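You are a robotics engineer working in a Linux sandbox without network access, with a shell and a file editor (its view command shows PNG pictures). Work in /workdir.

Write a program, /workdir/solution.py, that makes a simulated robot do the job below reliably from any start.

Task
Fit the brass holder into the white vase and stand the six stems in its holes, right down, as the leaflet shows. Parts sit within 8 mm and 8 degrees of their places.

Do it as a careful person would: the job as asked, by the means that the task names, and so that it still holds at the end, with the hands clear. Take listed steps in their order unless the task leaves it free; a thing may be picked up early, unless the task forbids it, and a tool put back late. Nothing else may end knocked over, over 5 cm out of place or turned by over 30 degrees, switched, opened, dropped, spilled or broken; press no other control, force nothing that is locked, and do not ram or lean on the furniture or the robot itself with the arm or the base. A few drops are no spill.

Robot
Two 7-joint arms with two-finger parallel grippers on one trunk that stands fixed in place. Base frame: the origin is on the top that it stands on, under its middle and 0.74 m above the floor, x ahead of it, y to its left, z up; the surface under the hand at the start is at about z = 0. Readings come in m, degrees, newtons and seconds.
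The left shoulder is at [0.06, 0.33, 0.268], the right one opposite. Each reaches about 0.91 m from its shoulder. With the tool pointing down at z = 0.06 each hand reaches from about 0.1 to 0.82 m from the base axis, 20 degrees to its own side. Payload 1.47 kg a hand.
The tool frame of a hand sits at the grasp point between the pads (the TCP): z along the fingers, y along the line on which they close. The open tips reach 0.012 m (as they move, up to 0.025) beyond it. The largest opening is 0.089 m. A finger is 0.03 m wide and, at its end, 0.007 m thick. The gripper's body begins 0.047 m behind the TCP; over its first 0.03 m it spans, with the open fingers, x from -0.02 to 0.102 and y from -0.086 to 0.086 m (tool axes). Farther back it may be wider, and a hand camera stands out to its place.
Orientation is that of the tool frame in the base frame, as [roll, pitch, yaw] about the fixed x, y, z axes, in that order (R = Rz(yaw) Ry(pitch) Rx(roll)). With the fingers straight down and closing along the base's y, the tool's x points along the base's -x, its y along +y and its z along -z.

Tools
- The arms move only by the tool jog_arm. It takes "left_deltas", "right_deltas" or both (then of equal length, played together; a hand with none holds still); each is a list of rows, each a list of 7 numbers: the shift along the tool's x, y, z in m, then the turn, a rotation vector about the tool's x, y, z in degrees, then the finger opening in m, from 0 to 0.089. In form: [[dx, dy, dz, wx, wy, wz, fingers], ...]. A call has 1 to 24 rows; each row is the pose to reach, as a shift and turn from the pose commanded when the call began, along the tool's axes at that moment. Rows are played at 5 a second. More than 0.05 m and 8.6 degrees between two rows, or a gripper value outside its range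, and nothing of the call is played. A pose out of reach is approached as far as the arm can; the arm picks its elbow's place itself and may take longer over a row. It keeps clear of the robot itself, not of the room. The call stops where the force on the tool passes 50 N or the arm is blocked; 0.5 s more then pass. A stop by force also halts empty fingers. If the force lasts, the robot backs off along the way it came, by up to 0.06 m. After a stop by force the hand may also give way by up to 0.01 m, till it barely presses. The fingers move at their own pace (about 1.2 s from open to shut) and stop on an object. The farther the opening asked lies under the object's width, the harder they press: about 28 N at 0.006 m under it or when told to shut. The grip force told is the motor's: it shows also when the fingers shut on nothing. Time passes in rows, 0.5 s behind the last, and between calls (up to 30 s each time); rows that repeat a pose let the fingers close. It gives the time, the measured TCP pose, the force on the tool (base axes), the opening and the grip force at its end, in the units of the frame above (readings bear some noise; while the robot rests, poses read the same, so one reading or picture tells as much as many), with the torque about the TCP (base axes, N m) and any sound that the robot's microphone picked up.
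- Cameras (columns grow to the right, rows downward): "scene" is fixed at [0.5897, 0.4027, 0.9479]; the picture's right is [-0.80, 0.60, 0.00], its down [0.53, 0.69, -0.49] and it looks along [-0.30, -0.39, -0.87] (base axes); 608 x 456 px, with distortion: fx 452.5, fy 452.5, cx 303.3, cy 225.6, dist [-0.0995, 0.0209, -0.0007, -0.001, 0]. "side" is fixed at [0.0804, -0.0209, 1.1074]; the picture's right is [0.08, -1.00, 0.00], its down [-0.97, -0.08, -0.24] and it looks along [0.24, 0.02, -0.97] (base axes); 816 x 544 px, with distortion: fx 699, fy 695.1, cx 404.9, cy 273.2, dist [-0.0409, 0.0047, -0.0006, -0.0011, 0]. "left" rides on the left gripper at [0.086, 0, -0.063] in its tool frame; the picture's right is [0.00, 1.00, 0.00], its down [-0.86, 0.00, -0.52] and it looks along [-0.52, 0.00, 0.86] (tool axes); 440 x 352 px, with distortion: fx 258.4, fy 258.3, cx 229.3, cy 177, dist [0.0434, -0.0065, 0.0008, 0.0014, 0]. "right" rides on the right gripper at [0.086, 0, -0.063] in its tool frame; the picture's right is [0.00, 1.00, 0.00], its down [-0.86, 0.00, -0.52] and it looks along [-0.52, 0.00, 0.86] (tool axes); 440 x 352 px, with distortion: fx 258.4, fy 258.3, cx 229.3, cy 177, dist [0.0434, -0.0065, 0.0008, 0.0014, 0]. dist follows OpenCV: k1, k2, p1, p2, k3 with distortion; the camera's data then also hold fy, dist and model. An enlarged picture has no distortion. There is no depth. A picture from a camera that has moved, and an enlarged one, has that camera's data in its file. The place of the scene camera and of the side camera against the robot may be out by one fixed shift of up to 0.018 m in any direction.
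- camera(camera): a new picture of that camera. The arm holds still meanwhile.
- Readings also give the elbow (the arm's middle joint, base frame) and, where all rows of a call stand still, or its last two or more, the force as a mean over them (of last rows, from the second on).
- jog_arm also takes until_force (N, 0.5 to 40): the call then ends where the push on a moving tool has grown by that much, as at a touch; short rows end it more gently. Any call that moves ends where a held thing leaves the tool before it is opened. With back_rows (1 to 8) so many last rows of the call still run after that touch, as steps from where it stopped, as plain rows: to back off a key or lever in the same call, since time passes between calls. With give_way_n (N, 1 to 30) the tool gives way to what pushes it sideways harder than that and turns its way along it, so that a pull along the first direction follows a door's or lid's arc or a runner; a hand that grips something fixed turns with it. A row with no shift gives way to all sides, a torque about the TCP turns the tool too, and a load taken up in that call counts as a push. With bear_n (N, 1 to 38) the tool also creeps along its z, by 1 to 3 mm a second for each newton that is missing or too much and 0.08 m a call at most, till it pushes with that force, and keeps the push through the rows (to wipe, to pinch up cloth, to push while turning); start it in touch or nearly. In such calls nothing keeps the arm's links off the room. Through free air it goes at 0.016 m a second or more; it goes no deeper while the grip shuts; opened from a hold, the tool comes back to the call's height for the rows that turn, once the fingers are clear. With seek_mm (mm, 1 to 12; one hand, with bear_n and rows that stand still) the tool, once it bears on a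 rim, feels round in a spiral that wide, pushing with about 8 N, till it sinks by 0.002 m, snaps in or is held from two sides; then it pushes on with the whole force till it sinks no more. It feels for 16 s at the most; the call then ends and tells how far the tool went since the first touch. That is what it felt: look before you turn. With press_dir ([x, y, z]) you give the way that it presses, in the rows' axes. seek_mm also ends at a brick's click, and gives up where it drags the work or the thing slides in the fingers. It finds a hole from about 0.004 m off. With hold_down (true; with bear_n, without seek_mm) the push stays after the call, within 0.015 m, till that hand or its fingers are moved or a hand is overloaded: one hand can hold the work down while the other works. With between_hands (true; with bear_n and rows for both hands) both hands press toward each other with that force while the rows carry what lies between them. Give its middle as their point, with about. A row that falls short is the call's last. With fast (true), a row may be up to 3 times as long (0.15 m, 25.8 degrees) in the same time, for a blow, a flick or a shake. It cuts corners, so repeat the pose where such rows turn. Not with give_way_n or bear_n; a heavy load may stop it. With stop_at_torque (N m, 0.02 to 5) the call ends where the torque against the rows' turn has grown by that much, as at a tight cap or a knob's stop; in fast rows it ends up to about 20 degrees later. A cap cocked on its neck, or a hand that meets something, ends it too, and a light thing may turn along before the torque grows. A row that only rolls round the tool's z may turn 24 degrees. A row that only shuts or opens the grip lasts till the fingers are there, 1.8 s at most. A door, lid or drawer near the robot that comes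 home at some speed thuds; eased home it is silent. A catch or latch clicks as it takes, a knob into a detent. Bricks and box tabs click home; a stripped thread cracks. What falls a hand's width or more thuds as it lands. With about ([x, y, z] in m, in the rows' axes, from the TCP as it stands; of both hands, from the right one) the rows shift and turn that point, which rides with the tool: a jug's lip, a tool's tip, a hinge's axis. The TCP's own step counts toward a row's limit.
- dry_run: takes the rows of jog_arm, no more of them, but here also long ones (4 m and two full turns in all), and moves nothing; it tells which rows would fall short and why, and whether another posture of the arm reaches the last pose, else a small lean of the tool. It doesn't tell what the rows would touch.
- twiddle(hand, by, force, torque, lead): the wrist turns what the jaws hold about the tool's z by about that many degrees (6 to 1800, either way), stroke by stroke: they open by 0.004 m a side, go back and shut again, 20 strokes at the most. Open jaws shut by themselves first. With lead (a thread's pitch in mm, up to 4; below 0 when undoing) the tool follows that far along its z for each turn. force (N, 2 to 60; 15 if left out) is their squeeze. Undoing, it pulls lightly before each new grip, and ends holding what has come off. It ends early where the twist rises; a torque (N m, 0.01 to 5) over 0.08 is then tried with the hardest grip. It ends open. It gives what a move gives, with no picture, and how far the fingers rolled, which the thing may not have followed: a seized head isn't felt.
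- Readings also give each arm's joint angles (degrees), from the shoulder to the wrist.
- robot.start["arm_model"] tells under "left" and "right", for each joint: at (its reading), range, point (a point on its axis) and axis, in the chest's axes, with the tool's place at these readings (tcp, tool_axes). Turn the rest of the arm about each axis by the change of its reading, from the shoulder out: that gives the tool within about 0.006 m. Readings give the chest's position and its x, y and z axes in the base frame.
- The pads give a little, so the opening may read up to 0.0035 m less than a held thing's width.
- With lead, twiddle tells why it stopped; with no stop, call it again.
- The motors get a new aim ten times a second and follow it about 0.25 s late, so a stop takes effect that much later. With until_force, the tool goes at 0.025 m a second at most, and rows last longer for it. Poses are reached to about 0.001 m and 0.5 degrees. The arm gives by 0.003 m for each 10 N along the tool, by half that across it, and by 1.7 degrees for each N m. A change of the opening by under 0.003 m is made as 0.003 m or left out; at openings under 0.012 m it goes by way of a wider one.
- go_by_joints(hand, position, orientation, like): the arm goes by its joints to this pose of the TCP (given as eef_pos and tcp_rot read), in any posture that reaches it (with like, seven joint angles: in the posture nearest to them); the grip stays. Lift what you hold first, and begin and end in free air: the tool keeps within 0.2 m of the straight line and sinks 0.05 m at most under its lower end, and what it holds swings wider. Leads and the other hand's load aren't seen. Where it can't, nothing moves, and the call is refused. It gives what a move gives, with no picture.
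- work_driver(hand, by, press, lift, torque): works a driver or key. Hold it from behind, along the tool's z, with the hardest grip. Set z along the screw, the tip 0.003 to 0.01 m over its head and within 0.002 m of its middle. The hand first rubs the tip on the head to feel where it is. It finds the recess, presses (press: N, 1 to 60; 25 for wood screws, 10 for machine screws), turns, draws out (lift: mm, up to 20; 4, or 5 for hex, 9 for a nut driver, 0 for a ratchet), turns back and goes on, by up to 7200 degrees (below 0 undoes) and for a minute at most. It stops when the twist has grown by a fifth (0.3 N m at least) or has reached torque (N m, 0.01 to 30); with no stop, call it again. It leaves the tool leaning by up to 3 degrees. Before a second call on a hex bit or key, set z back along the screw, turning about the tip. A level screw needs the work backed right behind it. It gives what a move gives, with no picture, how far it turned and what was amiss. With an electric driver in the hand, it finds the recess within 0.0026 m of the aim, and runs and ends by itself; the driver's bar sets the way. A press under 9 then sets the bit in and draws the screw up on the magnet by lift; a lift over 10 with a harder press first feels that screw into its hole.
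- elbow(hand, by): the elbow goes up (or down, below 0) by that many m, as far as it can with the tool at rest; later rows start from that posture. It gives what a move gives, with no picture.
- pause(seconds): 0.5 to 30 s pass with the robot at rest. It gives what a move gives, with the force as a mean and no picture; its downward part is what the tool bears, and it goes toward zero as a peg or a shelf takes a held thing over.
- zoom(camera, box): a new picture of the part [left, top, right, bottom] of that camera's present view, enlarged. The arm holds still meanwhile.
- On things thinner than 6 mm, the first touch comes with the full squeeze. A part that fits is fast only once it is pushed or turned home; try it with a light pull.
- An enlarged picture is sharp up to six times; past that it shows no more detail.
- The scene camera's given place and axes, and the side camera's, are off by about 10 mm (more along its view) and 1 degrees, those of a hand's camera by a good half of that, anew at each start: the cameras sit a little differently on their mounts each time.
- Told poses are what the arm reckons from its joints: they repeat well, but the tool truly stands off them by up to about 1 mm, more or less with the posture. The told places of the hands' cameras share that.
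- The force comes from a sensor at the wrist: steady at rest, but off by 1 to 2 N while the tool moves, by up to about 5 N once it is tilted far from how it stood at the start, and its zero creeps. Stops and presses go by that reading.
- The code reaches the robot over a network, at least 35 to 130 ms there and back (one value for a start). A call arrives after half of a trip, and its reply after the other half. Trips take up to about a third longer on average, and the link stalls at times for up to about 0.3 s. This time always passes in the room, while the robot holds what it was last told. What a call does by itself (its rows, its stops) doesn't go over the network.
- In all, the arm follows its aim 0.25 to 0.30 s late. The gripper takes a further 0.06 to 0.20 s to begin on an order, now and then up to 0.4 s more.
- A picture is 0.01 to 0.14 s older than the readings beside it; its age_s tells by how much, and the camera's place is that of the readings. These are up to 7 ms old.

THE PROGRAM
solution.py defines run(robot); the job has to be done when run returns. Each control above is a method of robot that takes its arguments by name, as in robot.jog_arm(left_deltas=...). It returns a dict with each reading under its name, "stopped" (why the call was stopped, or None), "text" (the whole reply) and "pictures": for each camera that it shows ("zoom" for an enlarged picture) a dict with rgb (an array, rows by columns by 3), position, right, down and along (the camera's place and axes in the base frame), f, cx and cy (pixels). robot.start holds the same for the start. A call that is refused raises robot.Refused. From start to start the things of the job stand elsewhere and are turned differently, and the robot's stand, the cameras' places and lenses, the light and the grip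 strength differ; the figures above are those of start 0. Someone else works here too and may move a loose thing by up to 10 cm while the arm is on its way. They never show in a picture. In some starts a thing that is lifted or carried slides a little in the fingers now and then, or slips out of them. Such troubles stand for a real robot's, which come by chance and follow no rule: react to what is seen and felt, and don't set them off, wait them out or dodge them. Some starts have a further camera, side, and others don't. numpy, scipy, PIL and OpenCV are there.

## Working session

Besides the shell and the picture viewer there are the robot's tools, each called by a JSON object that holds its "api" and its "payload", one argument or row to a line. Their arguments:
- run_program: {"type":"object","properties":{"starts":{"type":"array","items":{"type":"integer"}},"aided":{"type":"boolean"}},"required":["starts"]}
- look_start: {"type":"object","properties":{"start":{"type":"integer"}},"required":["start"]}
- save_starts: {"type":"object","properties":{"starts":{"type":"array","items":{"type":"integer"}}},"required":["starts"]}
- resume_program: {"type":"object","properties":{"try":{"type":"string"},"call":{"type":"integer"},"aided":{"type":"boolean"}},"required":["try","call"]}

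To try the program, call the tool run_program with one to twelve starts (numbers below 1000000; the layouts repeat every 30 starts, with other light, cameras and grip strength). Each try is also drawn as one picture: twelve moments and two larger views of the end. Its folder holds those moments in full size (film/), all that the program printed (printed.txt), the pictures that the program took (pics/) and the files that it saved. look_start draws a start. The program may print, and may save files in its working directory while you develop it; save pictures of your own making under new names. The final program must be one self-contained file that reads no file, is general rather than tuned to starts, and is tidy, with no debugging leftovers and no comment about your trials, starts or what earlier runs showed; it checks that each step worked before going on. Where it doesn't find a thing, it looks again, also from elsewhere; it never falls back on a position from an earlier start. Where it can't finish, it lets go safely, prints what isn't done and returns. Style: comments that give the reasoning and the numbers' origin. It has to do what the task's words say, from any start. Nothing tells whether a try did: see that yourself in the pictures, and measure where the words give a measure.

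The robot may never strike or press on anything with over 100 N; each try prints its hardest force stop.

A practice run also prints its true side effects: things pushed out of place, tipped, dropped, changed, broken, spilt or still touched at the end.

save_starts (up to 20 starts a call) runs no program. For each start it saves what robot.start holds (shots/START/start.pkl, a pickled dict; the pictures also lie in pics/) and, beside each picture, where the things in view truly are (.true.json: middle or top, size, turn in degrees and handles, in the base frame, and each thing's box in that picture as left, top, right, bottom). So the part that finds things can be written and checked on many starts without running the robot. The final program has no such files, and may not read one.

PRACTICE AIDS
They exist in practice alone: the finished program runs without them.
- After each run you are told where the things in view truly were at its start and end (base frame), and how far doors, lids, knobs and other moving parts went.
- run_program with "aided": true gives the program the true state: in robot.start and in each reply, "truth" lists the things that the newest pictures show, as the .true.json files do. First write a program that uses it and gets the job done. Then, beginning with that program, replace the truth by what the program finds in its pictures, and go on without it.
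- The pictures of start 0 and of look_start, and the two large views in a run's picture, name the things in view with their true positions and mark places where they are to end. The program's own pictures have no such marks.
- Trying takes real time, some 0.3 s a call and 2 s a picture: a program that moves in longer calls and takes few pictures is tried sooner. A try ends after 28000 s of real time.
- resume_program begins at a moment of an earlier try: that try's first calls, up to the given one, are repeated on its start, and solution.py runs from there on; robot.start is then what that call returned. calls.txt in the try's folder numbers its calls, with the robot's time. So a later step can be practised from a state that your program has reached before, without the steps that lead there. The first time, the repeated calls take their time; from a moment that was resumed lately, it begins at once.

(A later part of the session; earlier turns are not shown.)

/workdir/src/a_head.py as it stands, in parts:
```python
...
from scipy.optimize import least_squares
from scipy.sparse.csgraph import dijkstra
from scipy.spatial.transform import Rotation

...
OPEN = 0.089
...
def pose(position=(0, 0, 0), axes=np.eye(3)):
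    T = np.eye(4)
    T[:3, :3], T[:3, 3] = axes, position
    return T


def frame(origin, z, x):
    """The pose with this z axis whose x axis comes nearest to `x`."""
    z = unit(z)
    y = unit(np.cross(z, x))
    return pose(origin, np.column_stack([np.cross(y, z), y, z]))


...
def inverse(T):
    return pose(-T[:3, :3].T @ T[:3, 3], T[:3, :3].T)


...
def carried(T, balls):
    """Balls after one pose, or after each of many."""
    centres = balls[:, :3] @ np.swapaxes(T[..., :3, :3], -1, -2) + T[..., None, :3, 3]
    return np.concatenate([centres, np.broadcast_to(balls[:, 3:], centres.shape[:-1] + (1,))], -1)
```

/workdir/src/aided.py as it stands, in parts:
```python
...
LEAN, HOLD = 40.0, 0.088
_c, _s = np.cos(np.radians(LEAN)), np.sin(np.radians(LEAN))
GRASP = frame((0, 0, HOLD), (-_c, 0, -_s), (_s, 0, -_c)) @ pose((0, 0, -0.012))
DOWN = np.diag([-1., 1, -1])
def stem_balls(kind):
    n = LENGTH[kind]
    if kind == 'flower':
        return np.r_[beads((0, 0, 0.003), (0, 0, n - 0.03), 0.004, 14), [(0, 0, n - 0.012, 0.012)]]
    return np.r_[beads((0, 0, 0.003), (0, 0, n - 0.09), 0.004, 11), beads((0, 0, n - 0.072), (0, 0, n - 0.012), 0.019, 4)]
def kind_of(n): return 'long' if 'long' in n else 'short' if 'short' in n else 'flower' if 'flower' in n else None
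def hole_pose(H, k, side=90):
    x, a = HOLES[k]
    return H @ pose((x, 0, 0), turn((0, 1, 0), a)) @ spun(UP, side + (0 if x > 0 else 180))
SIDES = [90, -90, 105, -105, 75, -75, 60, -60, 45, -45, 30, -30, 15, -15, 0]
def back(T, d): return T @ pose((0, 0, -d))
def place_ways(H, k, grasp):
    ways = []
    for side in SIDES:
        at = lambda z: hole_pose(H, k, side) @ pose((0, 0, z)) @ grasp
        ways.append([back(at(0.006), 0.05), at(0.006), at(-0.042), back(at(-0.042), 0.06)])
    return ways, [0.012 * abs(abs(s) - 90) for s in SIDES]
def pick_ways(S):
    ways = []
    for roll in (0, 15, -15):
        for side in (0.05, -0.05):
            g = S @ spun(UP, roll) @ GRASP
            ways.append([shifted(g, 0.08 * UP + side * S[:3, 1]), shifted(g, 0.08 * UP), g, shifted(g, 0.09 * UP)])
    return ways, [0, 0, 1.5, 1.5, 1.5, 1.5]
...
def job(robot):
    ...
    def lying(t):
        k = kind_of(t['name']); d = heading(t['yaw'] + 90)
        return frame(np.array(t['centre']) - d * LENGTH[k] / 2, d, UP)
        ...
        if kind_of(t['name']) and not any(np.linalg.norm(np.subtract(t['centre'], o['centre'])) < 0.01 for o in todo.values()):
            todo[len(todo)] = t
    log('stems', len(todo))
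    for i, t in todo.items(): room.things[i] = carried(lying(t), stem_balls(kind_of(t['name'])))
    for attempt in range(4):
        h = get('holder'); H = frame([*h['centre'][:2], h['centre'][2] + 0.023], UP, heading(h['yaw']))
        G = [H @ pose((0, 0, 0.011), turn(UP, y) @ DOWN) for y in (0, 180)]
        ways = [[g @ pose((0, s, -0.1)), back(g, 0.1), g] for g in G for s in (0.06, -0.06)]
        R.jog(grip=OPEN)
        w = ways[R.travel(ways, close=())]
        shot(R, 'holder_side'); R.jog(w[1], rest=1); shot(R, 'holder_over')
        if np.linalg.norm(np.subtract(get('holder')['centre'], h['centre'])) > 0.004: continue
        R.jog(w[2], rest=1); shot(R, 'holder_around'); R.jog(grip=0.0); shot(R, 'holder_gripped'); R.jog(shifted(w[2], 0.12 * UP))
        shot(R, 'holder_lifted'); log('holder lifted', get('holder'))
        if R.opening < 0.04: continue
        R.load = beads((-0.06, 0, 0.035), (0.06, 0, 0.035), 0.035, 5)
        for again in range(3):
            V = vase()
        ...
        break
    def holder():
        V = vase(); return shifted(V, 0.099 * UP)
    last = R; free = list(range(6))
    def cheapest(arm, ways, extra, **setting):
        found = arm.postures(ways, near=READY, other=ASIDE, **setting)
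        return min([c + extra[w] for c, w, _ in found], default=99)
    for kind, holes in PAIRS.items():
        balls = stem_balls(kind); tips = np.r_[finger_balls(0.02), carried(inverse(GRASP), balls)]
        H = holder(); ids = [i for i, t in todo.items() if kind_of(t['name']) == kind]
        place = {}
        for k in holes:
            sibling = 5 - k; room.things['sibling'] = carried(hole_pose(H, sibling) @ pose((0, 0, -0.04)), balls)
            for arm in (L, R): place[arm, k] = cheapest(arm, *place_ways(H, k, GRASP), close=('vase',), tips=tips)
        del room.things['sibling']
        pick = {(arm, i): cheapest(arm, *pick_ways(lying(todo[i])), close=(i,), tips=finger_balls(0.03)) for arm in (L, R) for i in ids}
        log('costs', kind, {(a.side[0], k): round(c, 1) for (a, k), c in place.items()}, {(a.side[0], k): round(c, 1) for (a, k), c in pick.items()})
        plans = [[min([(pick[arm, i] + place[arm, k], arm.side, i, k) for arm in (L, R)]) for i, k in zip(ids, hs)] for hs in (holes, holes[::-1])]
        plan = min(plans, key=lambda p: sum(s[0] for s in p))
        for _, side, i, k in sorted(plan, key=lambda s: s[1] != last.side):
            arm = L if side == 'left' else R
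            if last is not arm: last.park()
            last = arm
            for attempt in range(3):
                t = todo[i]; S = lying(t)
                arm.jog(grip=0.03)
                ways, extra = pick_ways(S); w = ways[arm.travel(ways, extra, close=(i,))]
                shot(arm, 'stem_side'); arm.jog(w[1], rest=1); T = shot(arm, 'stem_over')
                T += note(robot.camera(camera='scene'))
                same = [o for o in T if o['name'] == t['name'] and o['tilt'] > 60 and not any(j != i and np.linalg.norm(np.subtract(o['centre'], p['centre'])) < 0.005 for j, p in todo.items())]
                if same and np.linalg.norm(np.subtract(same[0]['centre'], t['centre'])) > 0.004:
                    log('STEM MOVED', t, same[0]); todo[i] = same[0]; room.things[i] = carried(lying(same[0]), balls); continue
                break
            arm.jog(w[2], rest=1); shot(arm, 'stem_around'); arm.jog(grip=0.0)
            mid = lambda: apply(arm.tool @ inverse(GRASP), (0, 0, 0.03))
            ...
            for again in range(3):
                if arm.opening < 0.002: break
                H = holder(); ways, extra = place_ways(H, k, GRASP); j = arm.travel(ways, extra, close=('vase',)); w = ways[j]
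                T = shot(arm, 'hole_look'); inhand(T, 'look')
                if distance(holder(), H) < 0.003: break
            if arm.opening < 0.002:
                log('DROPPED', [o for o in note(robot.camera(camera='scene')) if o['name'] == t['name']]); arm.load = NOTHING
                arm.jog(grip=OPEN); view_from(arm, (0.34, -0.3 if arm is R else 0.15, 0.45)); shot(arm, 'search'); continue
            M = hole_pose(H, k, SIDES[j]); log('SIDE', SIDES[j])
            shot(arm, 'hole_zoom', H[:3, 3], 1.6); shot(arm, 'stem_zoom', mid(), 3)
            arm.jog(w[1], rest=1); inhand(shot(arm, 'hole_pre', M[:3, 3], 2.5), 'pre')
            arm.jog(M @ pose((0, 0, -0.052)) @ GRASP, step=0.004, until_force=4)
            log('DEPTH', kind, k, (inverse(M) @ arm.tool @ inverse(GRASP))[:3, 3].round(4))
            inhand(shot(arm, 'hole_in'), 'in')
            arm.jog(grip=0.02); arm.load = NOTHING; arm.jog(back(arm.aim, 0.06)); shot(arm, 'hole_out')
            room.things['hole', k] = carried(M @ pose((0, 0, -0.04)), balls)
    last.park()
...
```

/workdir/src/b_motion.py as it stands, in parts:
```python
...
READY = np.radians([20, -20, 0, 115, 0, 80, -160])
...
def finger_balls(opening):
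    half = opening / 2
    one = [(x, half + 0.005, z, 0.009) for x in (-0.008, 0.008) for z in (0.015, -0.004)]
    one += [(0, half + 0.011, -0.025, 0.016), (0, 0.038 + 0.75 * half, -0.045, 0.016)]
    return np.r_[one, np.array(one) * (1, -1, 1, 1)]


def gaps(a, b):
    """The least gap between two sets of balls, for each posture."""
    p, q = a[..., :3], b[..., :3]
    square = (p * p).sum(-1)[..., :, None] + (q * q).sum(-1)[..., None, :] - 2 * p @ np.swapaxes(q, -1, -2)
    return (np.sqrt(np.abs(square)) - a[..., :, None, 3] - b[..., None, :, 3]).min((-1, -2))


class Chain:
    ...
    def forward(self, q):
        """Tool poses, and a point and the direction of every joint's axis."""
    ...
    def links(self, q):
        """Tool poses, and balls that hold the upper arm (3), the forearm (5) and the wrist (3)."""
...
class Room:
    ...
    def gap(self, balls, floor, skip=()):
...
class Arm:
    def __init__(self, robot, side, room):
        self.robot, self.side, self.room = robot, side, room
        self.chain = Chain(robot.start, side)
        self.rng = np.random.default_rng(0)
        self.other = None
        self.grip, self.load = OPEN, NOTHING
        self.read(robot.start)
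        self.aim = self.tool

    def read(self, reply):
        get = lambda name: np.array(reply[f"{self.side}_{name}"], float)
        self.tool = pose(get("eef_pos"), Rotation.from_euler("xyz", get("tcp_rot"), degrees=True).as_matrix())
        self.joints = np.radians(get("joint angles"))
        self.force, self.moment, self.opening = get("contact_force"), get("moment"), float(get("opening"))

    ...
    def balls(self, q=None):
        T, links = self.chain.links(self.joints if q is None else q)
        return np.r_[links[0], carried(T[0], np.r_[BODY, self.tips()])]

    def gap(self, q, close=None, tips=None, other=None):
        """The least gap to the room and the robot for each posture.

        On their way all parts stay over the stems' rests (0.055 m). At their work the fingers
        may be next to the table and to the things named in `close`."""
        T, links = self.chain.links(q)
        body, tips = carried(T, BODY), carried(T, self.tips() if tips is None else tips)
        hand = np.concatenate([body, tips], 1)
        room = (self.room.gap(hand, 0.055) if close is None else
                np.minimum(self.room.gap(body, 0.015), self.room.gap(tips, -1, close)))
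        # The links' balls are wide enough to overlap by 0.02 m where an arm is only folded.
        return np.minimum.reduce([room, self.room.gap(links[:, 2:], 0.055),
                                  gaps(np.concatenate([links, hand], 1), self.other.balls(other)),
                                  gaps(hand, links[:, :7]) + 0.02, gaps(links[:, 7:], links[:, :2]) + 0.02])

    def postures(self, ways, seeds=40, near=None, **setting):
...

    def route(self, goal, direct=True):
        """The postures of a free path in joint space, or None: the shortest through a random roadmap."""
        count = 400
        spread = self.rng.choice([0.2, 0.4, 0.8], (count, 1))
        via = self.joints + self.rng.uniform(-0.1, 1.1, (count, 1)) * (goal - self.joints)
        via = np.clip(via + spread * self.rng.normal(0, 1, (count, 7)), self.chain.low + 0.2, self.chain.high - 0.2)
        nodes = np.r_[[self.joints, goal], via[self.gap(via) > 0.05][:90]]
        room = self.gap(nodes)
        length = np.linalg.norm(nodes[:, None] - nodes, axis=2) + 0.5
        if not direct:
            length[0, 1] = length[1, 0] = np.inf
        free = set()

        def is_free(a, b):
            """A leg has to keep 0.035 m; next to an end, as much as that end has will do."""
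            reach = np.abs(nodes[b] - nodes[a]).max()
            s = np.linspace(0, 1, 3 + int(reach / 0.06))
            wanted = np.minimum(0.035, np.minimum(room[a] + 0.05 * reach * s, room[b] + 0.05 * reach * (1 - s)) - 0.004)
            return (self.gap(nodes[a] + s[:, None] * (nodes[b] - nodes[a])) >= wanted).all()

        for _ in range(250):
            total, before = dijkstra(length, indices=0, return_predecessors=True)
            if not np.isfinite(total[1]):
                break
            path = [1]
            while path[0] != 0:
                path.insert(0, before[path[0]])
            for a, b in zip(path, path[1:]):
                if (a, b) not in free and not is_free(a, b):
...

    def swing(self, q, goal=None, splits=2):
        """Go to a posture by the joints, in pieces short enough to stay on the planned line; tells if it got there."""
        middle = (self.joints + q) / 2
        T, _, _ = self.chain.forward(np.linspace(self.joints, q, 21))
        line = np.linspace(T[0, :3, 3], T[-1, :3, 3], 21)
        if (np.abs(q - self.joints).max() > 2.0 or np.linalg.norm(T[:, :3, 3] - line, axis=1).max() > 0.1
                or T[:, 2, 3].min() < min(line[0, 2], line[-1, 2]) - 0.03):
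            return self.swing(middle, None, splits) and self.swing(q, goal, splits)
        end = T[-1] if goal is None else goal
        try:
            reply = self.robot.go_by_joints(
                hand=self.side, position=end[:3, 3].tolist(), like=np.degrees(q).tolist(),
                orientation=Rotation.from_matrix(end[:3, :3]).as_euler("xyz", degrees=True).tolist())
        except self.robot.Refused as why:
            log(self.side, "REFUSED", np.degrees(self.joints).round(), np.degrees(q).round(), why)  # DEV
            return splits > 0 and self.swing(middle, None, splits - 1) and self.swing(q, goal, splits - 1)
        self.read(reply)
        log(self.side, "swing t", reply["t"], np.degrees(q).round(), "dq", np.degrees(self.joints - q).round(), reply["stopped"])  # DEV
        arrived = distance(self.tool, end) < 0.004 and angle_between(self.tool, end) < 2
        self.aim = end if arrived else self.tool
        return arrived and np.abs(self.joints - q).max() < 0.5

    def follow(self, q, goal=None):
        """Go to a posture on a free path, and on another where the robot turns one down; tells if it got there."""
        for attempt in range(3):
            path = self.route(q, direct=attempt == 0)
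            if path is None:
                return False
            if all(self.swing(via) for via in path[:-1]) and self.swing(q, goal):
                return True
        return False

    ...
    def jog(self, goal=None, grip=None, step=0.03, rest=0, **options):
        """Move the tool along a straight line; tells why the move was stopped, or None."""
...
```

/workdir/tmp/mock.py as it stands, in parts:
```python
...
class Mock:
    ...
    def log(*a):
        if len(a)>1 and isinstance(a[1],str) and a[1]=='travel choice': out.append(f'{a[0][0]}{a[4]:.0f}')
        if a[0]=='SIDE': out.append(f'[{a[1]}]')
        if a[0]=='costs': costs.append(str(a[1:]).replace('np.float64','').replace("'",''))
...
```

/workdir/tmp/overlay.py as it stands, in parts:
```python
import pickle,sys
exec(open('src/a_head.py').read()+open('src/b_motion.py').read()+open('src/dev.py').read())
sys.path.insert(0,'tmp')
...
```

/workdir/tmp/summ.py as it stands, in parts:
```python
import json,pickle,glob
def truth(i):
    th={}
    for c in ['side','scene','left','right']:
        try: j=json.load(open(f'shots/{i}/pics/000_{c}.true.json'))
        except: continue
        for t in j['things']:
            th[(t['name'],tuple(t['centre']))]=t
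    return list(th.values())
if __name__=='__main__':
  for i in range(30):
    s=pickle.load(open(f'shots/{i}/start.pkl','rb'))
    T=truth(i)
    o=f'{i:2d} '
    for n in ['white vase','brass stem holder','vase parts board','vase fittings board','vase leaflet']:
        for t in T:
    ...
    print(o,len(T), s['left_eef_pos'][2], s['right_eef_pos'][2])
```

```bash
cd /workdir && python - <<'EOF'
s=open('src/b_motion.py').read()
old=s[s.index("    def route(self, goal"):s.index("        room = self.gap(nodes)")]
new='''    def way_out(self, q):
        """A few postures that lead step by step from a narrow place into free air."""
        steps = []
        for spread in (0.04, 0.06, 0.1, 0.15, 0.2):
            near = np.clip(q + self.rng.normal(0, spread, (80, 7)), self.chain.low + 0.1, self.chain.high - 0.1)
            lift = self.chain.forward(near)[0][:, 2, 3]
            q = near[np.argmax(np.minimum(self.gap(near), self.gap((near + q) / 2) + 0.02) + 0.15 * lift)]
            steps.append(q)
        return steps

    def route(self, goal, direct=True):
        """The postures of a free path in joint space, or None: the shortest through a random roadmap."""
        out, into = self.way_out(self.joints), self.way_out(goal)
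        known = np.array([self.joints, goal, READY] + out + into + self.trail[-5:])
        a, b = known[self.rng.integers(len(known), size=(2, 400))]
        via = a + self.rng.uniform(0, 1, (400, 1)) * (b - a)
        via += self.rng.choice([0.15, 0.3, 0.6], (400, 1)) * self.rng.normal(0, 1, (400, 7))
        via = np.clip(via, self.chain.low + 0.2, self.chain.high - 0.2)
        nodes = np.r_[known, via[self.gap(via) > 0.05][:70]]
'''
s=s.replace(old,new)
s=s.replace('''        free = set()
''','''        blocked = 2 + np.flatnonzero(room[2:] < 0.01)
        length[blocked] = np.inf
        free = set()
''')
s=s.replace("for _ in range(250):","for _ in range(600):")
s=s.replace("        self.other = None\n","        self.other, self.trail = None, []\n")
s=s.replace("""        self.read(reply)
        log(self.side, "swing""","""        self.read(reply)
        self.trail.append(self.joints)
        log(self.side, "swing""")
open('src/b_motion.py','w').write(s)
s=open('src/aided.py').read()
s=s.replace('''_c, _s = np.cos(np.radians(LEAN)), np.sin(np.radians(LEAN))
GRASP = frame((0, 0, HOLD), (-_c, 0, -_s), (_s, 0, -_c)) @ pose((0, 0, -0.012))
''','''def grasp_of(lean):
    c, s = np.cos(np.radians(lean)), np.sin(np.radians(lean))
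    return frame((0, 0, HOLD), (-c, 0, -s), (s, 0, -c)) @ pose((0, 0, -0.012))
''')
s=s.replace("ways.append([back(at(0.006), 0.05),","ways.append([at(0.006) @ pose((0.018, 0, -0.052)),")
s=s.replace("def pick_ways(S):","def pick_ways(S, GRASP):")
s=s.replace("R.jog(grip=OPEN)\n        w =","R.jog(grip=0.072)\n        w =")
old=s[s.index("        balls = stem_balls(kind); tips"):s.index("        for _, side, i, k in sorted")]
new='''        balls = stem_balls(kind)
        H = holder(); ids = [i for i, t in todo.items() if kind_of(t['name']) == kind]
        options = []
        for lean, penalty in ((40, 0), (28, 1.5), (50, 1.5)):
            GRASP = grasp_of(lean); tips = np.r_[finger_balls(0.02), carried(inverse(GRASP), balls)]
            place = {}
            for k in holes:
                sibling = 5 - k; room.things['sibling'] = carried(hole_pose(H, sibling) @ pose((0, 0, -0.04)), balls)
                for arm in (L, R): place[arm, k] = cheapest(arm, *place_ways(H, k, GRASP), close=('vase',), tips=tips)
            del room.things['sibling']
            pick = {(arm, i): cheapest(arm, *pick_ways(lying(todo[i]), GRASP), close=(i,), tips=finger_balls(0.03)) for arm in (L, R) for i in ids}
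            log('costs', kind, lean, {(a.side[0], k): round(c, 1) for (a, k), c in place.items()}, {(a.side[0], k): round(c, 1) for (a, k), c in pick.items()})
            options += [(pick[arm, i] + place[arm, k] + penalty, arm.side, i, k, lean) for arm in (L, R) for i in ids for k in holes]
            plans = [[min(o for o in options if o[2:4] == (i, k)) for i, k in zip(ids, hs)] for hs in (holes, holes[::-1])]
            plan = min(plans, key=lambda p: sum(s[0] for s in p))
            if max(s[0] for s in plan) < 11: break
'''
s=s.replace(old,new)
s=s.replace("for _, side, i, k in sorted(plan, key=lambda s: s[1] != last.side):","for _, side, i, k, lean in sorted(plan, key=lambda s: s[1] != last.side):\n            GRASP = grasp_of(lean)")
s=s.replace("pick_ways(S);","pick_ways(S, GRASP);").replace("log('SIDE', SIDES[j])","log('SIDE', (SIDES[j], lean) if lean != 40 else SIDES[j])")
open('src/aided.py','w').write(s)
EOF
export OMP_NUM_THREADS=1 OPENBLAS_NUM_THREADS=1
(python tmp/mock.py $(seq 0 2 28) > tmp/a.txt 2>&1 &  python tmp/mock.py $(seq 1 2 29) > tmp/b.txt 2>&1; wait); cat tmp/a.txt tmp/b.txt | cut -c1-200
```

```text
0 ok 54 7 r2 r1 r4 r2 [90] l5 l6 [-90] l4 l5 [-90] r4 r3 [75] r5 r5 [90] l3 l4 [60]
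2 ok 46 7 r2 r1 r4 r2 [-90] l4 l4 [90] l3 l4 [90] r4 r4 [-90] r3 r4 [-90] r4 r5 [(-105, 28)]
4 ok 43 6 r2 r1 r4 r3 [105] l5 l5 [-90] l4 l6 [90] l6 l4 [-90] l4 l4 [-90] r4 r4 [-75]
6 ok 46 6 r2 r1 r4 r2 [105] l5 l4 [-90] l3 l5 [-90] r4 r3 [90] r5 r5 [105] l4 l5 [-90]
8 ok 45 6 r2 r2 r4 r1 [90] r5 r4 [-90] r3 r4 [-90] l2 l4 [90] l4 l5 [75] r4 r5 [105]
10 ok 47 6 r2 r1 r4 r1 [90] r5 r4 [-90] r4 r4 [-90] l2 l5 [90] r4 r3 [90] r5 r4 [-90]
12 ok 47 7 r2 r1 r2 r2 [-75] l5 l5 [-30] l3 l5 [-90] l4 l5 [90] l5 l5 [-90] r3 r4 [(-105, 28)]
14 ok 46 6 r2 r1 r4 r2 [-90] l5 l5 [75] l4 l4 [90] r5 r4 [-90] r3 r4 [-90] r4 r5 [(-105, 28)]
16 ok 49 7 r2 r1 r4 r2 [-90] l4 l4 [90] l3 l4 [-45] l4 l5 l4 [75] r4 r4 [-90] r5 r5 [-90]
18 ok 48 8 r2 r1 r4 r1 [90] l4 l4 [-90] l4 l4 l4 [90] r4 r4 [90] r3 r3 [90] r5 r5 [90]
20 ok 41 7 r2 r1 r4 r2 [105] l4 l4 [-90] l2 l4 [-90] r4 r4 [-45] r3 r3 [-90] l4 l4 [-90]
22 ok 39 6 r2 r1 r4 r2 [90] l5 l5 [-90] l4 l5 [-90] r4 r3 [90] r3 r4 [105] r5 r5 [-90]
24 ok 48 6 r4 r1 r6 r1 [90] r5 r4 [-90] r3 r4 [-90] l3 l4 [90] l4 l7 [105] r3 r4 [-90]
26 ok 42 8 r1 r1 r5 r2 [105] l5 l4 [-75] l3 l4 [-90] r4 r3 [90] r5 r4 [90] l4 l4 [-90]
here [ 30.  -1.   9. 135.  69.  47.  72.] [(0.03, 'T0', ('hole', 2)), (0.03, 'T6', ('hole', 2)), (0.04, 'T2', ('hole', 2))]
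0 [None, ([24, 91, 99, 58, -55, 95, -84], (-0.038, 'L7', ('hole', 2))), ([25, 82, 71, 61, -33, 79, -96], (-0.044, 'L7', ('hole', 2))), ([-150, -103, -53, 56, -81, 108, -79], (-0.037, 'L7', ('hole', 2)
1 ([24, 85, 90, 59, -46, 90, -87], (-0.041, 'L7', ('hole', 2)))
2 [None, None, None, None]
3 [([27, 93, 106, 53, -60, 111, -74], (-0.031, 'L7', ('hole', 2))), None, None, None]
4 ([10, 80, 83, 81, -39, 68, -95], (-0.055, 'L8', ('hole', 2)))
5 ([10, 90, 93, 80, -52, 74, -90], (-0.05, 'L8', ('hole', 2)))
(long, 40, {(l, 2): (4.2), (r, 2): (4.0), (l, 3): (4.3), (r, 3): (4.1)}, {(l, 1): (4.2), (l, 4): (4.3), (r, 1): 99, (r, 4): (4.7)})
28 the left arm has no free way 15 4 r2 r1 l5 l2 [105]
(long, 40, {(l, 2): (4.7), (r, 2): (3.7), (l, 3): (4.6), (r, 3): (3.8)}, {(l, 1): (4.3), (l, 4): 99, (r, 1): 99, (r, 4): (4.5)})
(flower, 40, {(l, 1): (4.6), (r, 1): (3.8), (l, 4): (5.1), (r, 4): (4.1)}, {(l, 0): (3.7), (l, 3): (3.3), (r, 0): 99, (r, 3): (3.5)})
1 the left arm has no free way back 29 5 r2 r1 r4 r2 [-90] l5 l4 [75] l5 l5 [-15]
3 ok 39 6 r3 r1 r4 r2 [-45] l5 l5 [-90] l4 l5 [90] l6 l4 [-90] l3 l4 [-90] r4 r4 [-90]
5 ok 49 5 r2 r1 r4 r2 [-90] l5 l5 [75] l4 l4 [90] r4 r3 [-90] r5 r5 [-105] l5 l5 [105]
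7 ok 42 8 r2 r1 r4 r2 [90] l5 l4 [90] l4 l3 l5 l5 [-90] r6 r4 [90] r4 r4 [90] l5 l4 [-90]
9 ok 50 7 r2 r2 r3 r2 [75] r5 r5 [90] r5 r4 [90] l3 l4 [-90] r4 r4 [90] r3 r5 [90]
(long, 40, {(l, 2): (4.4), (r, 2): (4.1), (l, 3): (5.1), (r, 3): (4.1)}, {(l, 1): (4.5), (l, 4): (5.4), (r, 1): 99, (r, 4): (4.6)})
(flower, 40, {(l, 1): (4.1), (r, 1): (4.1), (l, 4): (5.8), (r, 4): (7.2)}, {(l, 0): (3.8), (l, 3): (3.2), (r, 0): 99, (r, 3): (6.8)})
(short, 40, {(l, 0): (4.3), (r, 0): (4.8), (l, 5): (11.3), (r, 5): 99}, {(l, 2): (3.6), (l, 5): 99, (r, 2): 99, (r, 5): (4.5)})
(short, 28, {(l, 0): (4.4), (r, 0): (4.3), (l, 5): 99, (r, 5): 99}, {(l, 2): (2.4), (l, 5): 99, (r, 2): (3.6), (r, 5): (3.6)})
(short, 50, {(l, 0): (4.4), (r, 0): (5.2), (l, 5): (6.3), (r, 5): (7.2)}, {(l, 2): 99, (l, 5): 99, (r, 2): 99, (r, 5): 99})
11 the left arm has no free way back 36 9 r2 r1 r4 r2 [-105] l5 l4 [45] l4 l4 [90] l4 l6 [90] l3 l8 l8 [-90]
13 ok 44 7 r2 r2 r4 r2 [-105] r5 r4 [90] r4 r3 [90] l2 l4 l5 [-90] r4 r5 [90] r5 r5 [-105]
15 ok 47 6 r2 r1 r4 r2 [45] l5 l5 [90] l4 l5 [-90] r5 r4 [90] r5 r5 [105] l5 l4 [-90]
17 ok 47 6 r2 r1 r4 r2 [105] l4 l4 [-90] l2 l5 [-90] l4 l4 [90] l3 l4 [90] r5 r5 [-105]
19 ok 43 6 r1 r1 r4 r1 [90] r5 r4 [-90] r4 r4 [-90] l2 l4 [90] r4 r3 [90] r5 r4 [-90]
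21 ok 45 6 r2 r2 r4 r2 [105] r5 r5 [-90] r4 r3 [90] l3 l4 [-90] r4 r4 [90] r3 r4 [-105]
23 ok 47 6 r2 r1 r5 r1 [-90] r5 r5 [90] r3 r3 [-90] l3 l4 [90] l4 l7 [105] r5 r5 [-90]
25 ok 45 6 r2 r1 l5 l2 [-90] l6 l4 [90] l4 l4 [-90] l2 l5 [90] l3 l3 [-90] r5 r5 [105]
27 ok 46 6 r1 r1 r4 r3 [-30] l5 l5 [-90] l4 l5 [-90] r5 r4 [-75] r4 r4 [-90] r5 r5 [-75]
29 ok 50 7 r3 r2 r4 r2 [90] l4 l4 [-60] l4 l5 [90] l4 l4 [-75] l4 l4 [-90] r4 r5 [90]
```

```bash
cd /workdir && python - <<'EOF'
s=open('src/b_motion.py').read()
old=s[s.index("    def way_out(self"):s.index("    def swing(self")]
new='''    def route(self, goal, margin, direct):
        """The postures of a free path in joint space, or None: two random trees grow from its ends till they meet."""
        ends = np.array([self.joints, goal])
        room = self.gap(ends)

        def reach(a, b):
            """The free postures from a toward b, and if they get there. Next to an end, as much gap as it has will do."""
            q = np.linspace(a, b, 2 + int(np.abs(b - a).max() / 0.05))[1:]
            wanted = np.minimum(margin, (room + 0.04 * np.abs(q[:, None] - ends).max(2)).min(1) - 0.004)
            free = np.cumprod(self.gap(q) >= wanted).sum()
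            return q[:free], free == len(q)

        def nearest(tree, q):
            return min(tree, key=lambda branch: np.linalg.norm(branch[-1] - q))

        if direct and reach(*ends)[1]:
            return [goal]
        trees = [[ends[0]]], [[ends[1]]]
        for i in range(600):
            own, other = trees[i % 2], trees[1 - i % 2]
            aim = self.rng.dirichlet((0.5, 0.5, 0.5)) @ [own[self.rng.integers(len(own))][-1], ends[1 - i % 2], READY]
            aim = np.clip(aim + self.rng.normal(0, 0.2 + i / 1000, 7), self.chain.low + 0.15, self.chain.high - 0.15)
            branch = nearest(own, aim)
            free, _ = reach(branch[-1], aim)
            if len(free) < 3:
                continue
            own.append(branch + [free[2 * len(free) // 3]])
            facing = nearest(other, own[-1][-1])
            free, met = reach(facing[-1], own[-1][-1])
            if met:
                path = facing + own[-1][::-1] if i % 2 else own[-1] + facing[::-1]
                kept = [0]
                while kept[-1] < len(path) - 1:
                    last = len(path) - (1 if direct or kept[-1] else 2)
                    kept.append(next(k for k in range(last, 0, -1) if k == kept[-1] + 1 or reach(path[kept[-1]], path[k])[1]))
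                return [path[k] for k in kept[1:]]
            if len(free) >= 3:
                other.append(facing + [free[2 * len(free) // 3]])
        return None

'''
s=s.replace(old,new)
s=s.replace("path = self.route(q, direct=attempt == 0)","path = self.route(q, 0.035, attempt == 0) or self.route(q, 0.015, attempt == 0)")
s=s.replace("        self.other, self.trail = None, []\n","        self.other = None\n").replace("        self.trail.append(self.joints)\n","")
s=s.replace('''        # The links' balls are wide enough to overlap by 0.02 m where an arm is only folded.
        return np.minimum.reduce([room, self.room.gap(links[:, 2:], 0.055),
                                  gaps(np.concatenate([links, hand], 1), self.other.balls(other)),
                                  gaps(hand, links[:, :7]) + 0.02, gaps(links[:, 7:], links[:, :2]) + 0.02])
''','''        # The links' balls are generous and the robot keeps clear of itself, so there they may overlap a little.
        robot = [gaps(np.concatenate([links, hand], 1), self.other.balls(other)),
                 gaps(hand, links[:, :7]), gaps(links[:, 7:], links[:, :2])]
        return np.minimum.reduce([room, self.room.gap(links[:, 2:], 0.055), np.min(robot, 0) + 0.02])
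''')
open('src/b_motion.py','w').write(s)
s=open('src/a_head.py').read()
s=s.replace("from scipy.sparse.csgraph import dijkstra\n","")
open('src/a_head.py','w').write(s)
s=open('src/aided.py').read()
s=s.replace("((40, 0), (28, 1.5), (50, 1.5))","((40, 0), (30, 1.5), (45, 1.5))")
s=s.replace("            del room.things['sibling']\n            pick","            room.things['sibling'] = np.concatenate([carried(hole_pose(H, k) @ pose((0, 0, -0.04)), balls) for k in holes])\n            pick")
s=s.replace("            log('costs', kind, lean","            del room.things['sibling']\n            log('costs', kind, lean")
open('src/aided.py','w').write(s)
EOF
export OMP_NUM_THREADS=1 OPENBLAS_NUM_THREADS=1
(python tmp/mock.py $(seq 0 2 28) > tmp/a.txt 2>&1 &  python tmp/mock.py $(seq 1 2 29) > tmp/b.txt 2>&1; wait); cat tmp/a.txt tmp/b.txt | cut -c1-200
```

```text
0 ok 52 6 r2 r2 r4 r2 [90] l5 l4 [-75] l3 l4 [-90] r4 r3 [75] r5 r5 [90] l3 l4 [-90]
2 ok 49 6 r2 r1 r4 r2 [-90] l4 l4 [90] l3 l5 [90] r4 r4 [-90] r3 r4 [-90] r4 r5 [(-105, 30)]
4 ok 47 6 r2 r1 r4 r3 [105] l7 l4 [75] l4 l7 [-90] l3 l4 [-90] l3 l4 [-90] r4 r4 [-75]
6 ok 43 6 r2 r1 r4 r2 [90] l6 l5 [-75] l5 l5 [-75] r4 r3 [90] r3 r3 [-90] l4 l5 [-75]
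8 ok 48 6 r2 r2 r4 r1 [90] r5 r4 [-90] r3 r4 [-90] l2 l4 [90] l4 l4 [90] r4 r5 [105]
10 ok 49 6 r2 r1 r4 r1 [90] r5 r4 [-90] r4 r4 [-90] l2 l4 [90] r4 r3 [90] r5 r4 [-90]
12 ok 42 5 r2 r2 r2 r2 [-90] l6 l5 [-90] l3 l6 [90] l5 l4 [-90] l4 l4 [-90] r4 r4 [-90]
14 ok 57 5 r2 r1 r5 r2 [105] l7 l4 [-45] l3 l6 [90] l3 l4 [-90] r4 r4 [-75] r5 r4 [-90]
16 ok 57 6 r2 r1 r4 r2 [-90] l4 l4 [90] l3 l4 [-45] l4 l4 [90] l4 l4 [75] r5 r5 [-90]
18 ok 46 6 r2 r1 r4 r1 [90] l4 l4 [-90] l2 l4 [-90] r4 r4 [90] r3 r4 [90] r5 r5 [75]
20 ok 42 5 r2 r1 r3 r2 [105] l4 l4 [-90] l3 l4 [-90] r4 r4 [-45] r3 r3 [-90] l4 l4 [-90]
22 ok 39 6 r2 r1 r4 r2 [90] l7 l4 [60] l4 l5 [-90] r4 r3 [90] r3 r4 [105] r5 r5 [-90]
24 ok 54 6 r5 r1 r6 r1 [90] r5 r4 [-90] r3 r3 [-90] l3 l5 [75] r4 r4 [-90] r4 r4 [-90]
26 ok 41 5 r1 r1 r5 r2 [105] l5 l4 [-75] l3 l4 [-90] r4 r3 [90] r5 r5 [90] l4 l4 [-90]
28 ok 39 5 r2 r1 r4 r2 [105] l5 l4 [-90] l4 l5 [90] l3 l4 [-90] l4 l4 [-105] r5 r4 [-90]
1 ok 55 7 r2 r1 r4 r2 [-90] l5 l4 [90] l5 l4 [90] r4 r4 [-90] r4 r4 [-90] l4 l5 [(90, 30)]
3 ok 48 6 r3 r1 r4 r2 [-60] l6 l4 [90] l4 l4 [75] l2 l4 [90] l3 l4 [-90] r4 r4 [-90]
5 ok 50 4 r2 r1 r4 r2 [105] l6 l4 [-15] l4 l5 [75] r4 r3 [-90] r5 r5 [-90] l4 l5 [90]
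7 ok 43 6 r2 r1 r4 r2 [90] l5 l4 [90] l4 l4 [90] r5 r4 [90] r4 r4 [90] l4 l4 [-90]
9 ok 56 6 r2 r3 r3 r2 [-105] r4 r4 [90] r4 r3 [90] l3 l4 [-90] r4 r4 [90] r3 r4 [90]
11 ok 51 7 r2 r1 r4 r2 [-105] l5 l4 [75] l4 l4 [90] l5 l6 [90] l5 l6 [105] r4 r5 [-90]
13 ok 44 6 r2 r2 r5 r2 [-105] r4 r4 [90] r4 r3 [90] l2 l4 [-75] r4 r3 [90] r5 r5 [105]
15 ok 48 6 r2 r1 r4 r1 [75] l7 l5 [-90] l4 l4 [90] r5 r4 [90] r5 r5 [105] l4 l4 [-90]
17 ok 56 5 r2 r1 r4 r2 [-90] l4 l4 [90] l2 l4 [-90] l4 l4 [90] l3 l4 [90] r5 r5 [-90]
19 ok 43 5 r1 r1 r4 r1 [90] r5 r4 [-90] r4 r3 [90] l2 l4 [-45] r4 r4 [-90] r5 r5 [90]
21 ok 47 5 r2 r2 r4 r2 [105] r5 r4 [90] r4 r3 [90] l3 l4 [-90] r4 r4 [90] r3 r4 [-105]
23 ok 43 5 r2 r1 r5 r1 [-90] r5 r5 [90] r3 r3 [-90] l3 l5 [90] r4 r4 [-90] r5 r4 [-90]
25 ok 49 6 r2 r1 r4 r2 [105] l5 l5 [-90] l4 l4 [-90] l3 l5 [90] l3 l4 [-90] r4 r4 [-60]
27 ok 51 6 r1 r1 r3 r2 [-45] l7 l5 [75] l3 l4 [-90] r4 r4 [-45] r3 r4 [-90] r5 r4 [-90]
29 ok 48 6 r3 r2 r3 r2 [105] l4 l4 [-60] l2 l4 [-75] r4 r3 [90] r5 r5 [90] l3 l4 [-90]
```

```bash
cd /workdir && cat src/a_head.py src/b_motion.py src/dev.py src/aided.py > solution.py
```

```text
(no output)
```

{"api": "run_program", "payload": {
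  "starts": [32,41,37],
  "aided": true
}}

```text
start 32: the program ran to its end; ended at 159 s after 142 calls; force stops 0; side effects: none; picture: runs/009_start32/film.png
truly, at the start (base frame, m): white vase middle [0.425, -0.174, 0.043], turned 172.0 degrees; brass stem holder middle [0.305, -0.555, 0.031], turned 130.0 degrees; yellow drumstick flower middle [0.288, 0.278, 0.036], turned -80.0 degrees; long eucalyptus sprig middle [0.331, 0.22, 0.036], turned -80.0 degrees; short eucalyptus sprig middle [0.313, 0.135, 0.036], turned -80.0 degrees; yellow drumstick flower middle [0.325, 0.071, 0.036], turned -80.0 degrees; long eucalyptus sprig middle [0.347, -0.314, 0.036], turned -91.0 degrees; short eucalyptus sprig middle [0.313, -0.398, 0.036], turned -91.0 degrees; vase parts board middle [0.337, 0.185, 0.02], turned -80.0 degrees; vase leaflet middle [0.645, -0.139, 0.133], turned -90.0 degrees; vase fittings board middle [0.345, -0.414, 0.02], turned -91.0 degrees
truly, at the end (base frame, m): white vase middle [0.426, -0.174, 0.043], turned 170.0 degrees; brass stem holder middle [0.427, -0.175, 0.093], turned 170.0 degrees; yellow drumstick flower middle [0.452, -0.403, 0.012], turned -18.0 degrees; long eucalyptus sprig middle [0.512, -0.319, 0.059], turned 54.0 degrees; short eucalyptus sprig middle [0.313, 0.135, 0.036], turned -80.0 degrees; yellow drumstick flower middle [0.325, 0.071, 0.036], turned -80.0 degrees; long eucalyptus sprig middle [0.43, -0.267, 0.08], turned -158.0 degrees; short eucalyptus sprig middle [0.302, -0.434, 0.036], turned -95.0 degrees; vase parts board middle [0.337, 0.185, 0.02], turned -80.0 degrees; vase leaflet middle [0.645, -0.139, 0.133], turned -90.0 degrees
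 1.  0. -3. -0.  2.  1. -0.] None
INHAND look flower [-0.5  0.2  0. ] tilt 19 19.7 op 0.0043 
SIDE 75
left jog t 133.8 [ 0.504  -0.1773  0.1975] err [2.4 1.  3.4] f [1.9 2.4 4.3] m [ 0.15  0.03 -0.09] op 0.0043 None
INHAND pre flower [-1.  -0.2 -0.7] tilt 19 19.4 op 0.0043 
left jog t 135.0 [ 0.5025 -0.1781  0.1977] err [20.  -3.1 58.3] f [0.  0.2 0.1] m [-0.05 -0.05  0.03] op 0.0043 stopped in row 3 (left hand): the force on the tool changed by as much as was asked; the commanded pose now lies on the row's line, as far along as the tool got
DEPTH flower 1 [0.0005 0.0005 0.0097]
INHAND in flower [-1.  -0.4  0.2] tilt 19 19.5 op 0.0043 
left jog t 136.2 [ 0.5032 -0.179   0.1975] err [ 0.7 -0.9 -0.2] f [-0.3  0.  -0.9] m [-0.08  0.02  0.  ] op 0.02 None
left jog t 137.3 [ 0.5339 -0.1397  0.2289] err [-0.  -1.1 -1.3] f [-0.5 -0.1 -0.7] m [-0.05 -0.01  0.01] op 0.02 None
left swing t 138.3 [26. 46. -1. 64. 54. 89. 83.] dq [ 0. -0. -0.  0.  0. -0. -0.] None
left swing t 141.0 [ 24.  16.   2.  88.  40.  85. -16.] dq [ 0.  0. -0.  0.  0.  0. -0.] None
left swing t 143.8 [  22.  -14.    6.  112.   27.   81. -114.] dq [ 2.  0. -2.  0. -1. -0.  1.] None
left swing t 146.5 [-10. -19.   2. 116.  13.  83. -11.] dq [ 2.  0. -2. -0. -1.  0.  0.] None
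left swing t 149.3 [-45. -25.   0. 120.   0.  85.  91.] dq [ 0. -0. -0.  0.  0. -0. -0.] None
right jog t 150.5 [ 0.3057 -0.5755  0.3568] err [0.1 0.4 0.3] f [-0.7  0.1 -0.1] m [ 0.   -0.11  0.  ] op 0.03 None
right travel choice 0 cost 4.13 of 50
right swing t 152.6 [-13. -30.   6. 117.  -7.  82. -88.] dq [-0. -0.  0. -0. -0. -0.  0.] None
right swing t 154.6 [  17.  -34.   14.  115.  -13.   79. -149.] dq [ 1. -0. -1.  0. -0. -0.  0.] None
right swing t 156.1 [  30.    4.    9.  102.   19.   95. -140.] dq [-6. -0.  6. -0. -1. -0.  0.] None
right swing t 157.3 [  34.   29.   10.   99.   16.   88. -152.] dq [-3.  0.  3. -0. -1. -0.  1.] None
right jog t 158.6 [0.3183 0.0695 0.1249] err [-0.  -0.3 -0.3] f [-0.6 -0.3 -0.4] m [ 0.04 -0.03 -0.02] op 0.03 None
STEM MOVED {'name': 'yellow drumstick flower', 'centre': [0.325, 0.071, 0.036], 'size': [0.024, 0.024, 0.205], 'yaw': -80.0, 'tilt': 90, 'foot_top_z': [0.024, 0.048]} {'name': 'yellow drumstick flower', 'centre': [0.452, -0.403, 0.012], 'size': [0.024, 0.024, 0.205], 'yaw': -18.0, 'tilt': 90, 'foot_top_z': [-0.005, 0.029]}
right jog t 159.4 [0.3184 0.0692 0.125 ] err [ 0.1 -0.6 -0.2] f [-0.9 -0.1 -0.2] m [ 0.02 -0.1   0.  ] op 0.03 None
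TROUBLE the right arm has no free way

start 41: the program ran to its end; ended at 152 s after 136 calls; force stops 0; side effects: none; picture: runs/009_start41/film.png
truly, at the start (base frame, m): white vase middle [0.304, -0.024, 0.043], turned -165.0 degrees; brass stem holder middle [0.359, -0.524, 0.032], turned 74.0 degrees; yellow drumstick flower middle [0.294, 0.321, 0.036], turned -81.0 degrees; long eucalyptus sprig middle [0.336, 0.262, 0.036], turned -81.0 degrees; short eucalyptus sprig middle [0.317, 0.177, 0.036], turned -81.0 degrees; yellow drumstick flower middle [0.327, 0.113, 0.036], turned -81.0 degrees; long eucalyptus sprig middle [0.328, -0.286, 0.036], turned -87.0 degrees; short eucalyptus sprig middle [0.301, -0.373, 0.036], turned -87.0 degrees; vase parts board middle [0.342, 0.227, 0.02], turned -81.0 degrees; vase leaflet middle [0.64, -0.051, 0.133], turned -92.0 degrees; vase fittings board middle [0.335, -0.386, 0.02], turned -87.0 degrees
truly, at the end (base frame, m): white vase middle [0.303, -0.027, 0.043], turned -165.0 degrees; brass stem holder middle [0.302, -0.027, 0.093], turned 15.0 degrees; yellow drumstick flower middle [0.357, -0.059, 0.092], turned -61.0 degrees; long eucalyptus sprig middle [0.322, -0.134, 0.072], turned -166.0 degrees; short eucalyptus sprig middle [0.317, 0.177, 0.036], turned -81.0 degrees; yellow drumstick flower middle [0.327, 0.113, 0.036], turned -81.0 degrees; long eucalyptus sprig middle [0.297, -0.139, 0.069], turned 4.0 degrees; short eucalyptus sprig middle [0.301, -0.373, 0.036], turned -87.0 degrees; vase parts board middle [0.342, 0.227, 0.02], turned -81.0 degrees; vase leaflet middle [0.64, -0.051, 0.133], turned -92.0 degrees; vase fittings board middle [0.335, -0.386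, 0.02], turned -87.0 degrees
 19.5 op 0.0044 
SIDE 90
left jog t 135.7 [0.3709 0.0007 0.1947] err [-0.2 -0.1 -0.2] f [-0.9  1.  -0.6] m [ 0.08 -0.03  0.02] op 0.0044 None
CHANGED hole_pre {'name': 'white vase', 'centre': [0.305, -0.036, 0.047], 'size': [0.168, 0.056, 0.085], 'yaw': -165.0, 'tilt': 12, 'foot_top_z': [0.0, 0.095]}
CHANGED hole_pre {'name': 'brass stem holder', 'centre': [0.307, -0.047, 0.097], 'size': [0.166, 0.052, 0.046], 'yaw': 12.0, 'tilt': 18, 'foot_top_z': [0.053, 0.141]}
INHAND pre flower [-0.5 -0.4  0. ] tilt 20 19.4 op 0.0044 
left jog t 137.5 [0.3673 0.     0.1836] err [14.9  4.3 43.4] f [-0.7  1.3  0.7] m [0.12 0.02 0.  ] op 0.0044 stopped in row 5 (left hand): the force on the tool changed by as much as was asked; the commanded pose now lies on the row's line, as far along as the tool got
DEPTH flower 1 [ 0.0003 -0.0003 -0.0059]
INHAND in flower [-0.7  0.  -0. ] tilt 20 19.4 op 0.0044 
left jog t 138.9 [ 0.368  -0.0004  0.1838] err [ 0.7 -0.4  0.2] f [-0.4  0.   0. ] m [-0.01 -0.05  0.06] op 0.0201 None
left jog t 140.3 [0.3684 0.0471 0.2205] err [ 0.6 -0.6  0.5] f [-0.2 -0.2 -0.2] m [ 0.   -0.05  0.04] op 0.0201 None
CHANGED hole_out {'name': 'white vase', 'centre': [0.303, -0.027, 0.043], 'size': [0.168, 0.056, 0.085], 'yaw': -165.0, 'tilt': 0, 'foot_top_z': [0.0, 0.085]}
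CHANGED hole_out {'name': 'brass stem holder', 'centre': [0.302, -0.027, 0.093], 'size': [0.166, 0.052, 0.046], 'yaw': 15.0, 'tilt': 12, 'foot_top_z': [0.054, 0.132]}
left jog t 141.8 [0.3678 0.0473 0.2198] err [ 0.  -0.4 -0.2] f [-0.5 -0.1 -0.2] m [-0.01 -0.06  0.06] op 0.0299 None
left travel choice 1 cost 4.45 of 58
left swing t 143.8 [-40. -42.  49. 152.  81.  81.  30.] dq [ 2.  1. -1. -0. -1. -2.  0.] None
left swing t 146.5 [-35. -16.  50. 141.  47.  79. -62.] dq [ 0.  0. -0. -0. -0. -0.  0.] None
left swing t 149.2 [ -32.    9.   52.  131.   13.   79. -155.] dq [ 4. -0. -4. -0.  1.  0. -1.] None
left jog t 150.5 [0.3206 0.1116 0.1247] err [ 0.3 -0.3 -0.5] f [-0.1 -0.1  0. ] m [ 0.02 -0.02  0.01] op 0.0299 None
STEM MOVED {'name': 'yellow drumstick flower', 'centre': [0.327, 0.113, 0.036], 'size': [0.024, 0.024, 0.205], 'yaw': -81.0, 'tilt': 90, 'foot_top_z': [0.024, 0.048]} {'name': 'yellow drumstick flower', 'centre': [0.357, -0.059, 0.092], 'size': [0.024, 0.024, 0.205], 'yaw': -61.0, 'tilt': 152, 'foot_top_z': [-0.006, 0.189]}
left jog t 151.7 [0.3206 0.1119 0.1247] err [ 0.3 -0.  -0.5] f [-0.2  0.   0.1] m [ 0.01 -0.04  0.02] op 0.0299 None
TROUBLE the left arm has no free way

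start 37: the program ran to its end; ended at 226 s after 208 calls; force stops 0; side effects: none; picture: runs/009_start37/film.png
truly, at the start (base frame, m): white vase middle [0.312, -0.105, 0.043], turned 86.0 degrees; brass stem holder middle [0.298, -0.526, 0.032], turned -115.0 degrees; yellow drumstick flower middle [0.286, 0.34, 0.036], turned -78.0 degrees; long eucalyptus sprig middle [0.331, 0.284, 0.036], turned -78.0 degrees; short eucalyptus sprig middle [0.316, 0.199, 0.036], turned -78.0 degrees; yellow drumstick flower middle [0.33, 0.135, 0.036], turned -78.0 degrees; long eucalyptus sprig middle [0.366, -0.317, 0.036], turned -106.0 degrees; short eucalyptus sprig middle [0.311, -0.39, 0.036], turned -106.0 degrees; vase parts board middle [0.339, 0.25, 0.02], turned -78.0 degrees; vase leaflet middle [0.651, -0.104, 0.133], turned -90.0 degrees; vase fittings board middle [0.338, -0.414, 0.02], turned -106.0 degrees
truly, at the end (base frame, m): white vase middle [0.311, -0.109, 0.043], turned 83.0 degrees; brass stem holder middle [0.311, -0.11, 0.076], turned 83.0 degrees; yellow drumstick flower middle [0.319, -0.049, 0.156], turned -94.0 degrees; long eucalyptus sprig middle [0.317, -0.082, 0.193], turned -103.0 degrees; short eucalyptus sprig middle [0.323, -0.014, 0.147], turned 79.0 degrees; yellow drumstick flower middle [0.303, -0.17, 0.156], turned 87.0 degrees; long eucalyptus sprig middle [0.308, -0.137, 0.193], turned 95.0 degrees; short eucalyptus sprig middle [0.3, -0.205, 0.147], turned 102.0 degrees; vase fittings board middle [0.338, -0.414, 0.02], turned -106.0 degrees
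0. -0.] None
left swing t 214.7 [ 20.  31.   6.  90.  34. 104.  -1.] dq [ 0.  0. -0. -0.  0.  0. -0.] None
INHAND look short [ 1.1 -0.3  0.4] tilt 33 32.8 op 0.0043 
SIDE -90
left jog t 216.0 [0.3342 0.0086 0.1852] err [-0.5 -0.   0.4] f [ 0.1  0.5 -0.3] m [-0.08 -0.02  0.06] op 0.0043 None
INHAND pre short [ 0.5 -0.3  0.4] tilt 33 32.7 op 0.0043 
left jog t 219.8 [ 0.3318 -0.0186  0.1415] err [0.9 3.7 5.6] f [0.3 1.  0.5] m [0.06 0.02 0.03] op 0.0043 stopped in row 15 (left hand): the force on the tool changed by as much as was asked; the commanded pose now lies on the row's line, as far along as the tool got
DEPTH short 5 [ 0.0001  0.0002 -0.0452]
INHAND in short [-0.1 -0.   0.2] tilt 32 32.5 op 0.0043 
left jog t 221.0 [ 0.3318 -0.0186  0.1414] err [ 0.   0.  -0.1] f [ 0.4  0.3 -0.6] m [-0.09  0.05  0.05] op 0.0199 None
left jog t 222.2 [ 0.3797 -0.0036  0.174 ] err [-0.3  0.2  0. ] f [0.6 0.4 0. ] m [-0.07  0.    0.05] op 0.0199 None
left swing t 223.9 [-12.   4.   3. 106.  17.  92.  -2.] dq [ 2. -0. -2.  0.  0. -0. -0.] None
left swing t 226.1 [-45. -25.   0. 120.   0.  85.  -2.] dq [ 2.  0. -1. -0. -1. -0.  1.] None
{'name': 'white vase', 'centre': [0.311, -0.109, 0.043], 'size': [0.168, 0.056, 0.085], 'yaw': 83.0, 'tilt': 0, 'foot_top_z': [0.0, 0.085]}
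{'name': 'brass stem holder', 'centre': [0.311, -0.11, 0.076], 'size': [0.166, 0.052, 0.046], 'yaw': 83.0, 'tilt': 0, 'foot_top_z': [0.053, 0.099]}
{'name': 'yellow drumstick flower', 'centre': [0.319, -0.049, 0.156], 'size': [0.024, 0.024, 0.205], 'yaw': -94.0, 'tilt': 20, 'foot_top_z': [0.056, 0.257]}
{'name': 'long eucalyptus sprig', 'centre': [0.317, -0.082, 0.193], 'size': [0.037, 0.037, 0.269], 'yaw': -103.0, 'tilt': 8, 'foot_top_z': [0.057, 0.329]}
{'name': 'short eucalyptus sprig', 'centre': [0.323, -0.014, 0.147], 'size': [0.037, 0.037, 0.204], 'yaw': 79.0, 'tilt': 32, 'foot_top_z': [0.05, 0.244]}
{'name': 'yellow drumstick flower', 'centre': [0.303, -0.17, 0.156], 'size': [0.024, 0.024, 0.205], 'yaw': 87.0, 'tilt': 20, 'foot_top_z': [0.056, 0.257]}
{'name': 'long eucalyptus sprig', 'centre': [0.308, -0.137, 0.193], 'size': [0.037, 0.037, 0.269], 'yaw': 95.0, 'tilt': 8, 'foot_top_z': [0.057, 0.33]}
{'name': 'short eucalyptus sprig', 'centre': [0.3, -0.205, 0.147], 'size': [0.037, 0.037, 0.204], 'yaw': 102.0, 'tilt': 32, 'foot_top_z': [0.048, 0.246]}
{'name': 'vase fittings board', 'centre': [0.338, -0.414, 0.02], 'size': [0.27, 0.3, 0.04], 'yaw': -106.0, 'tilt': 0, 'foot_top_z': [0.0, 0.04]}
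```

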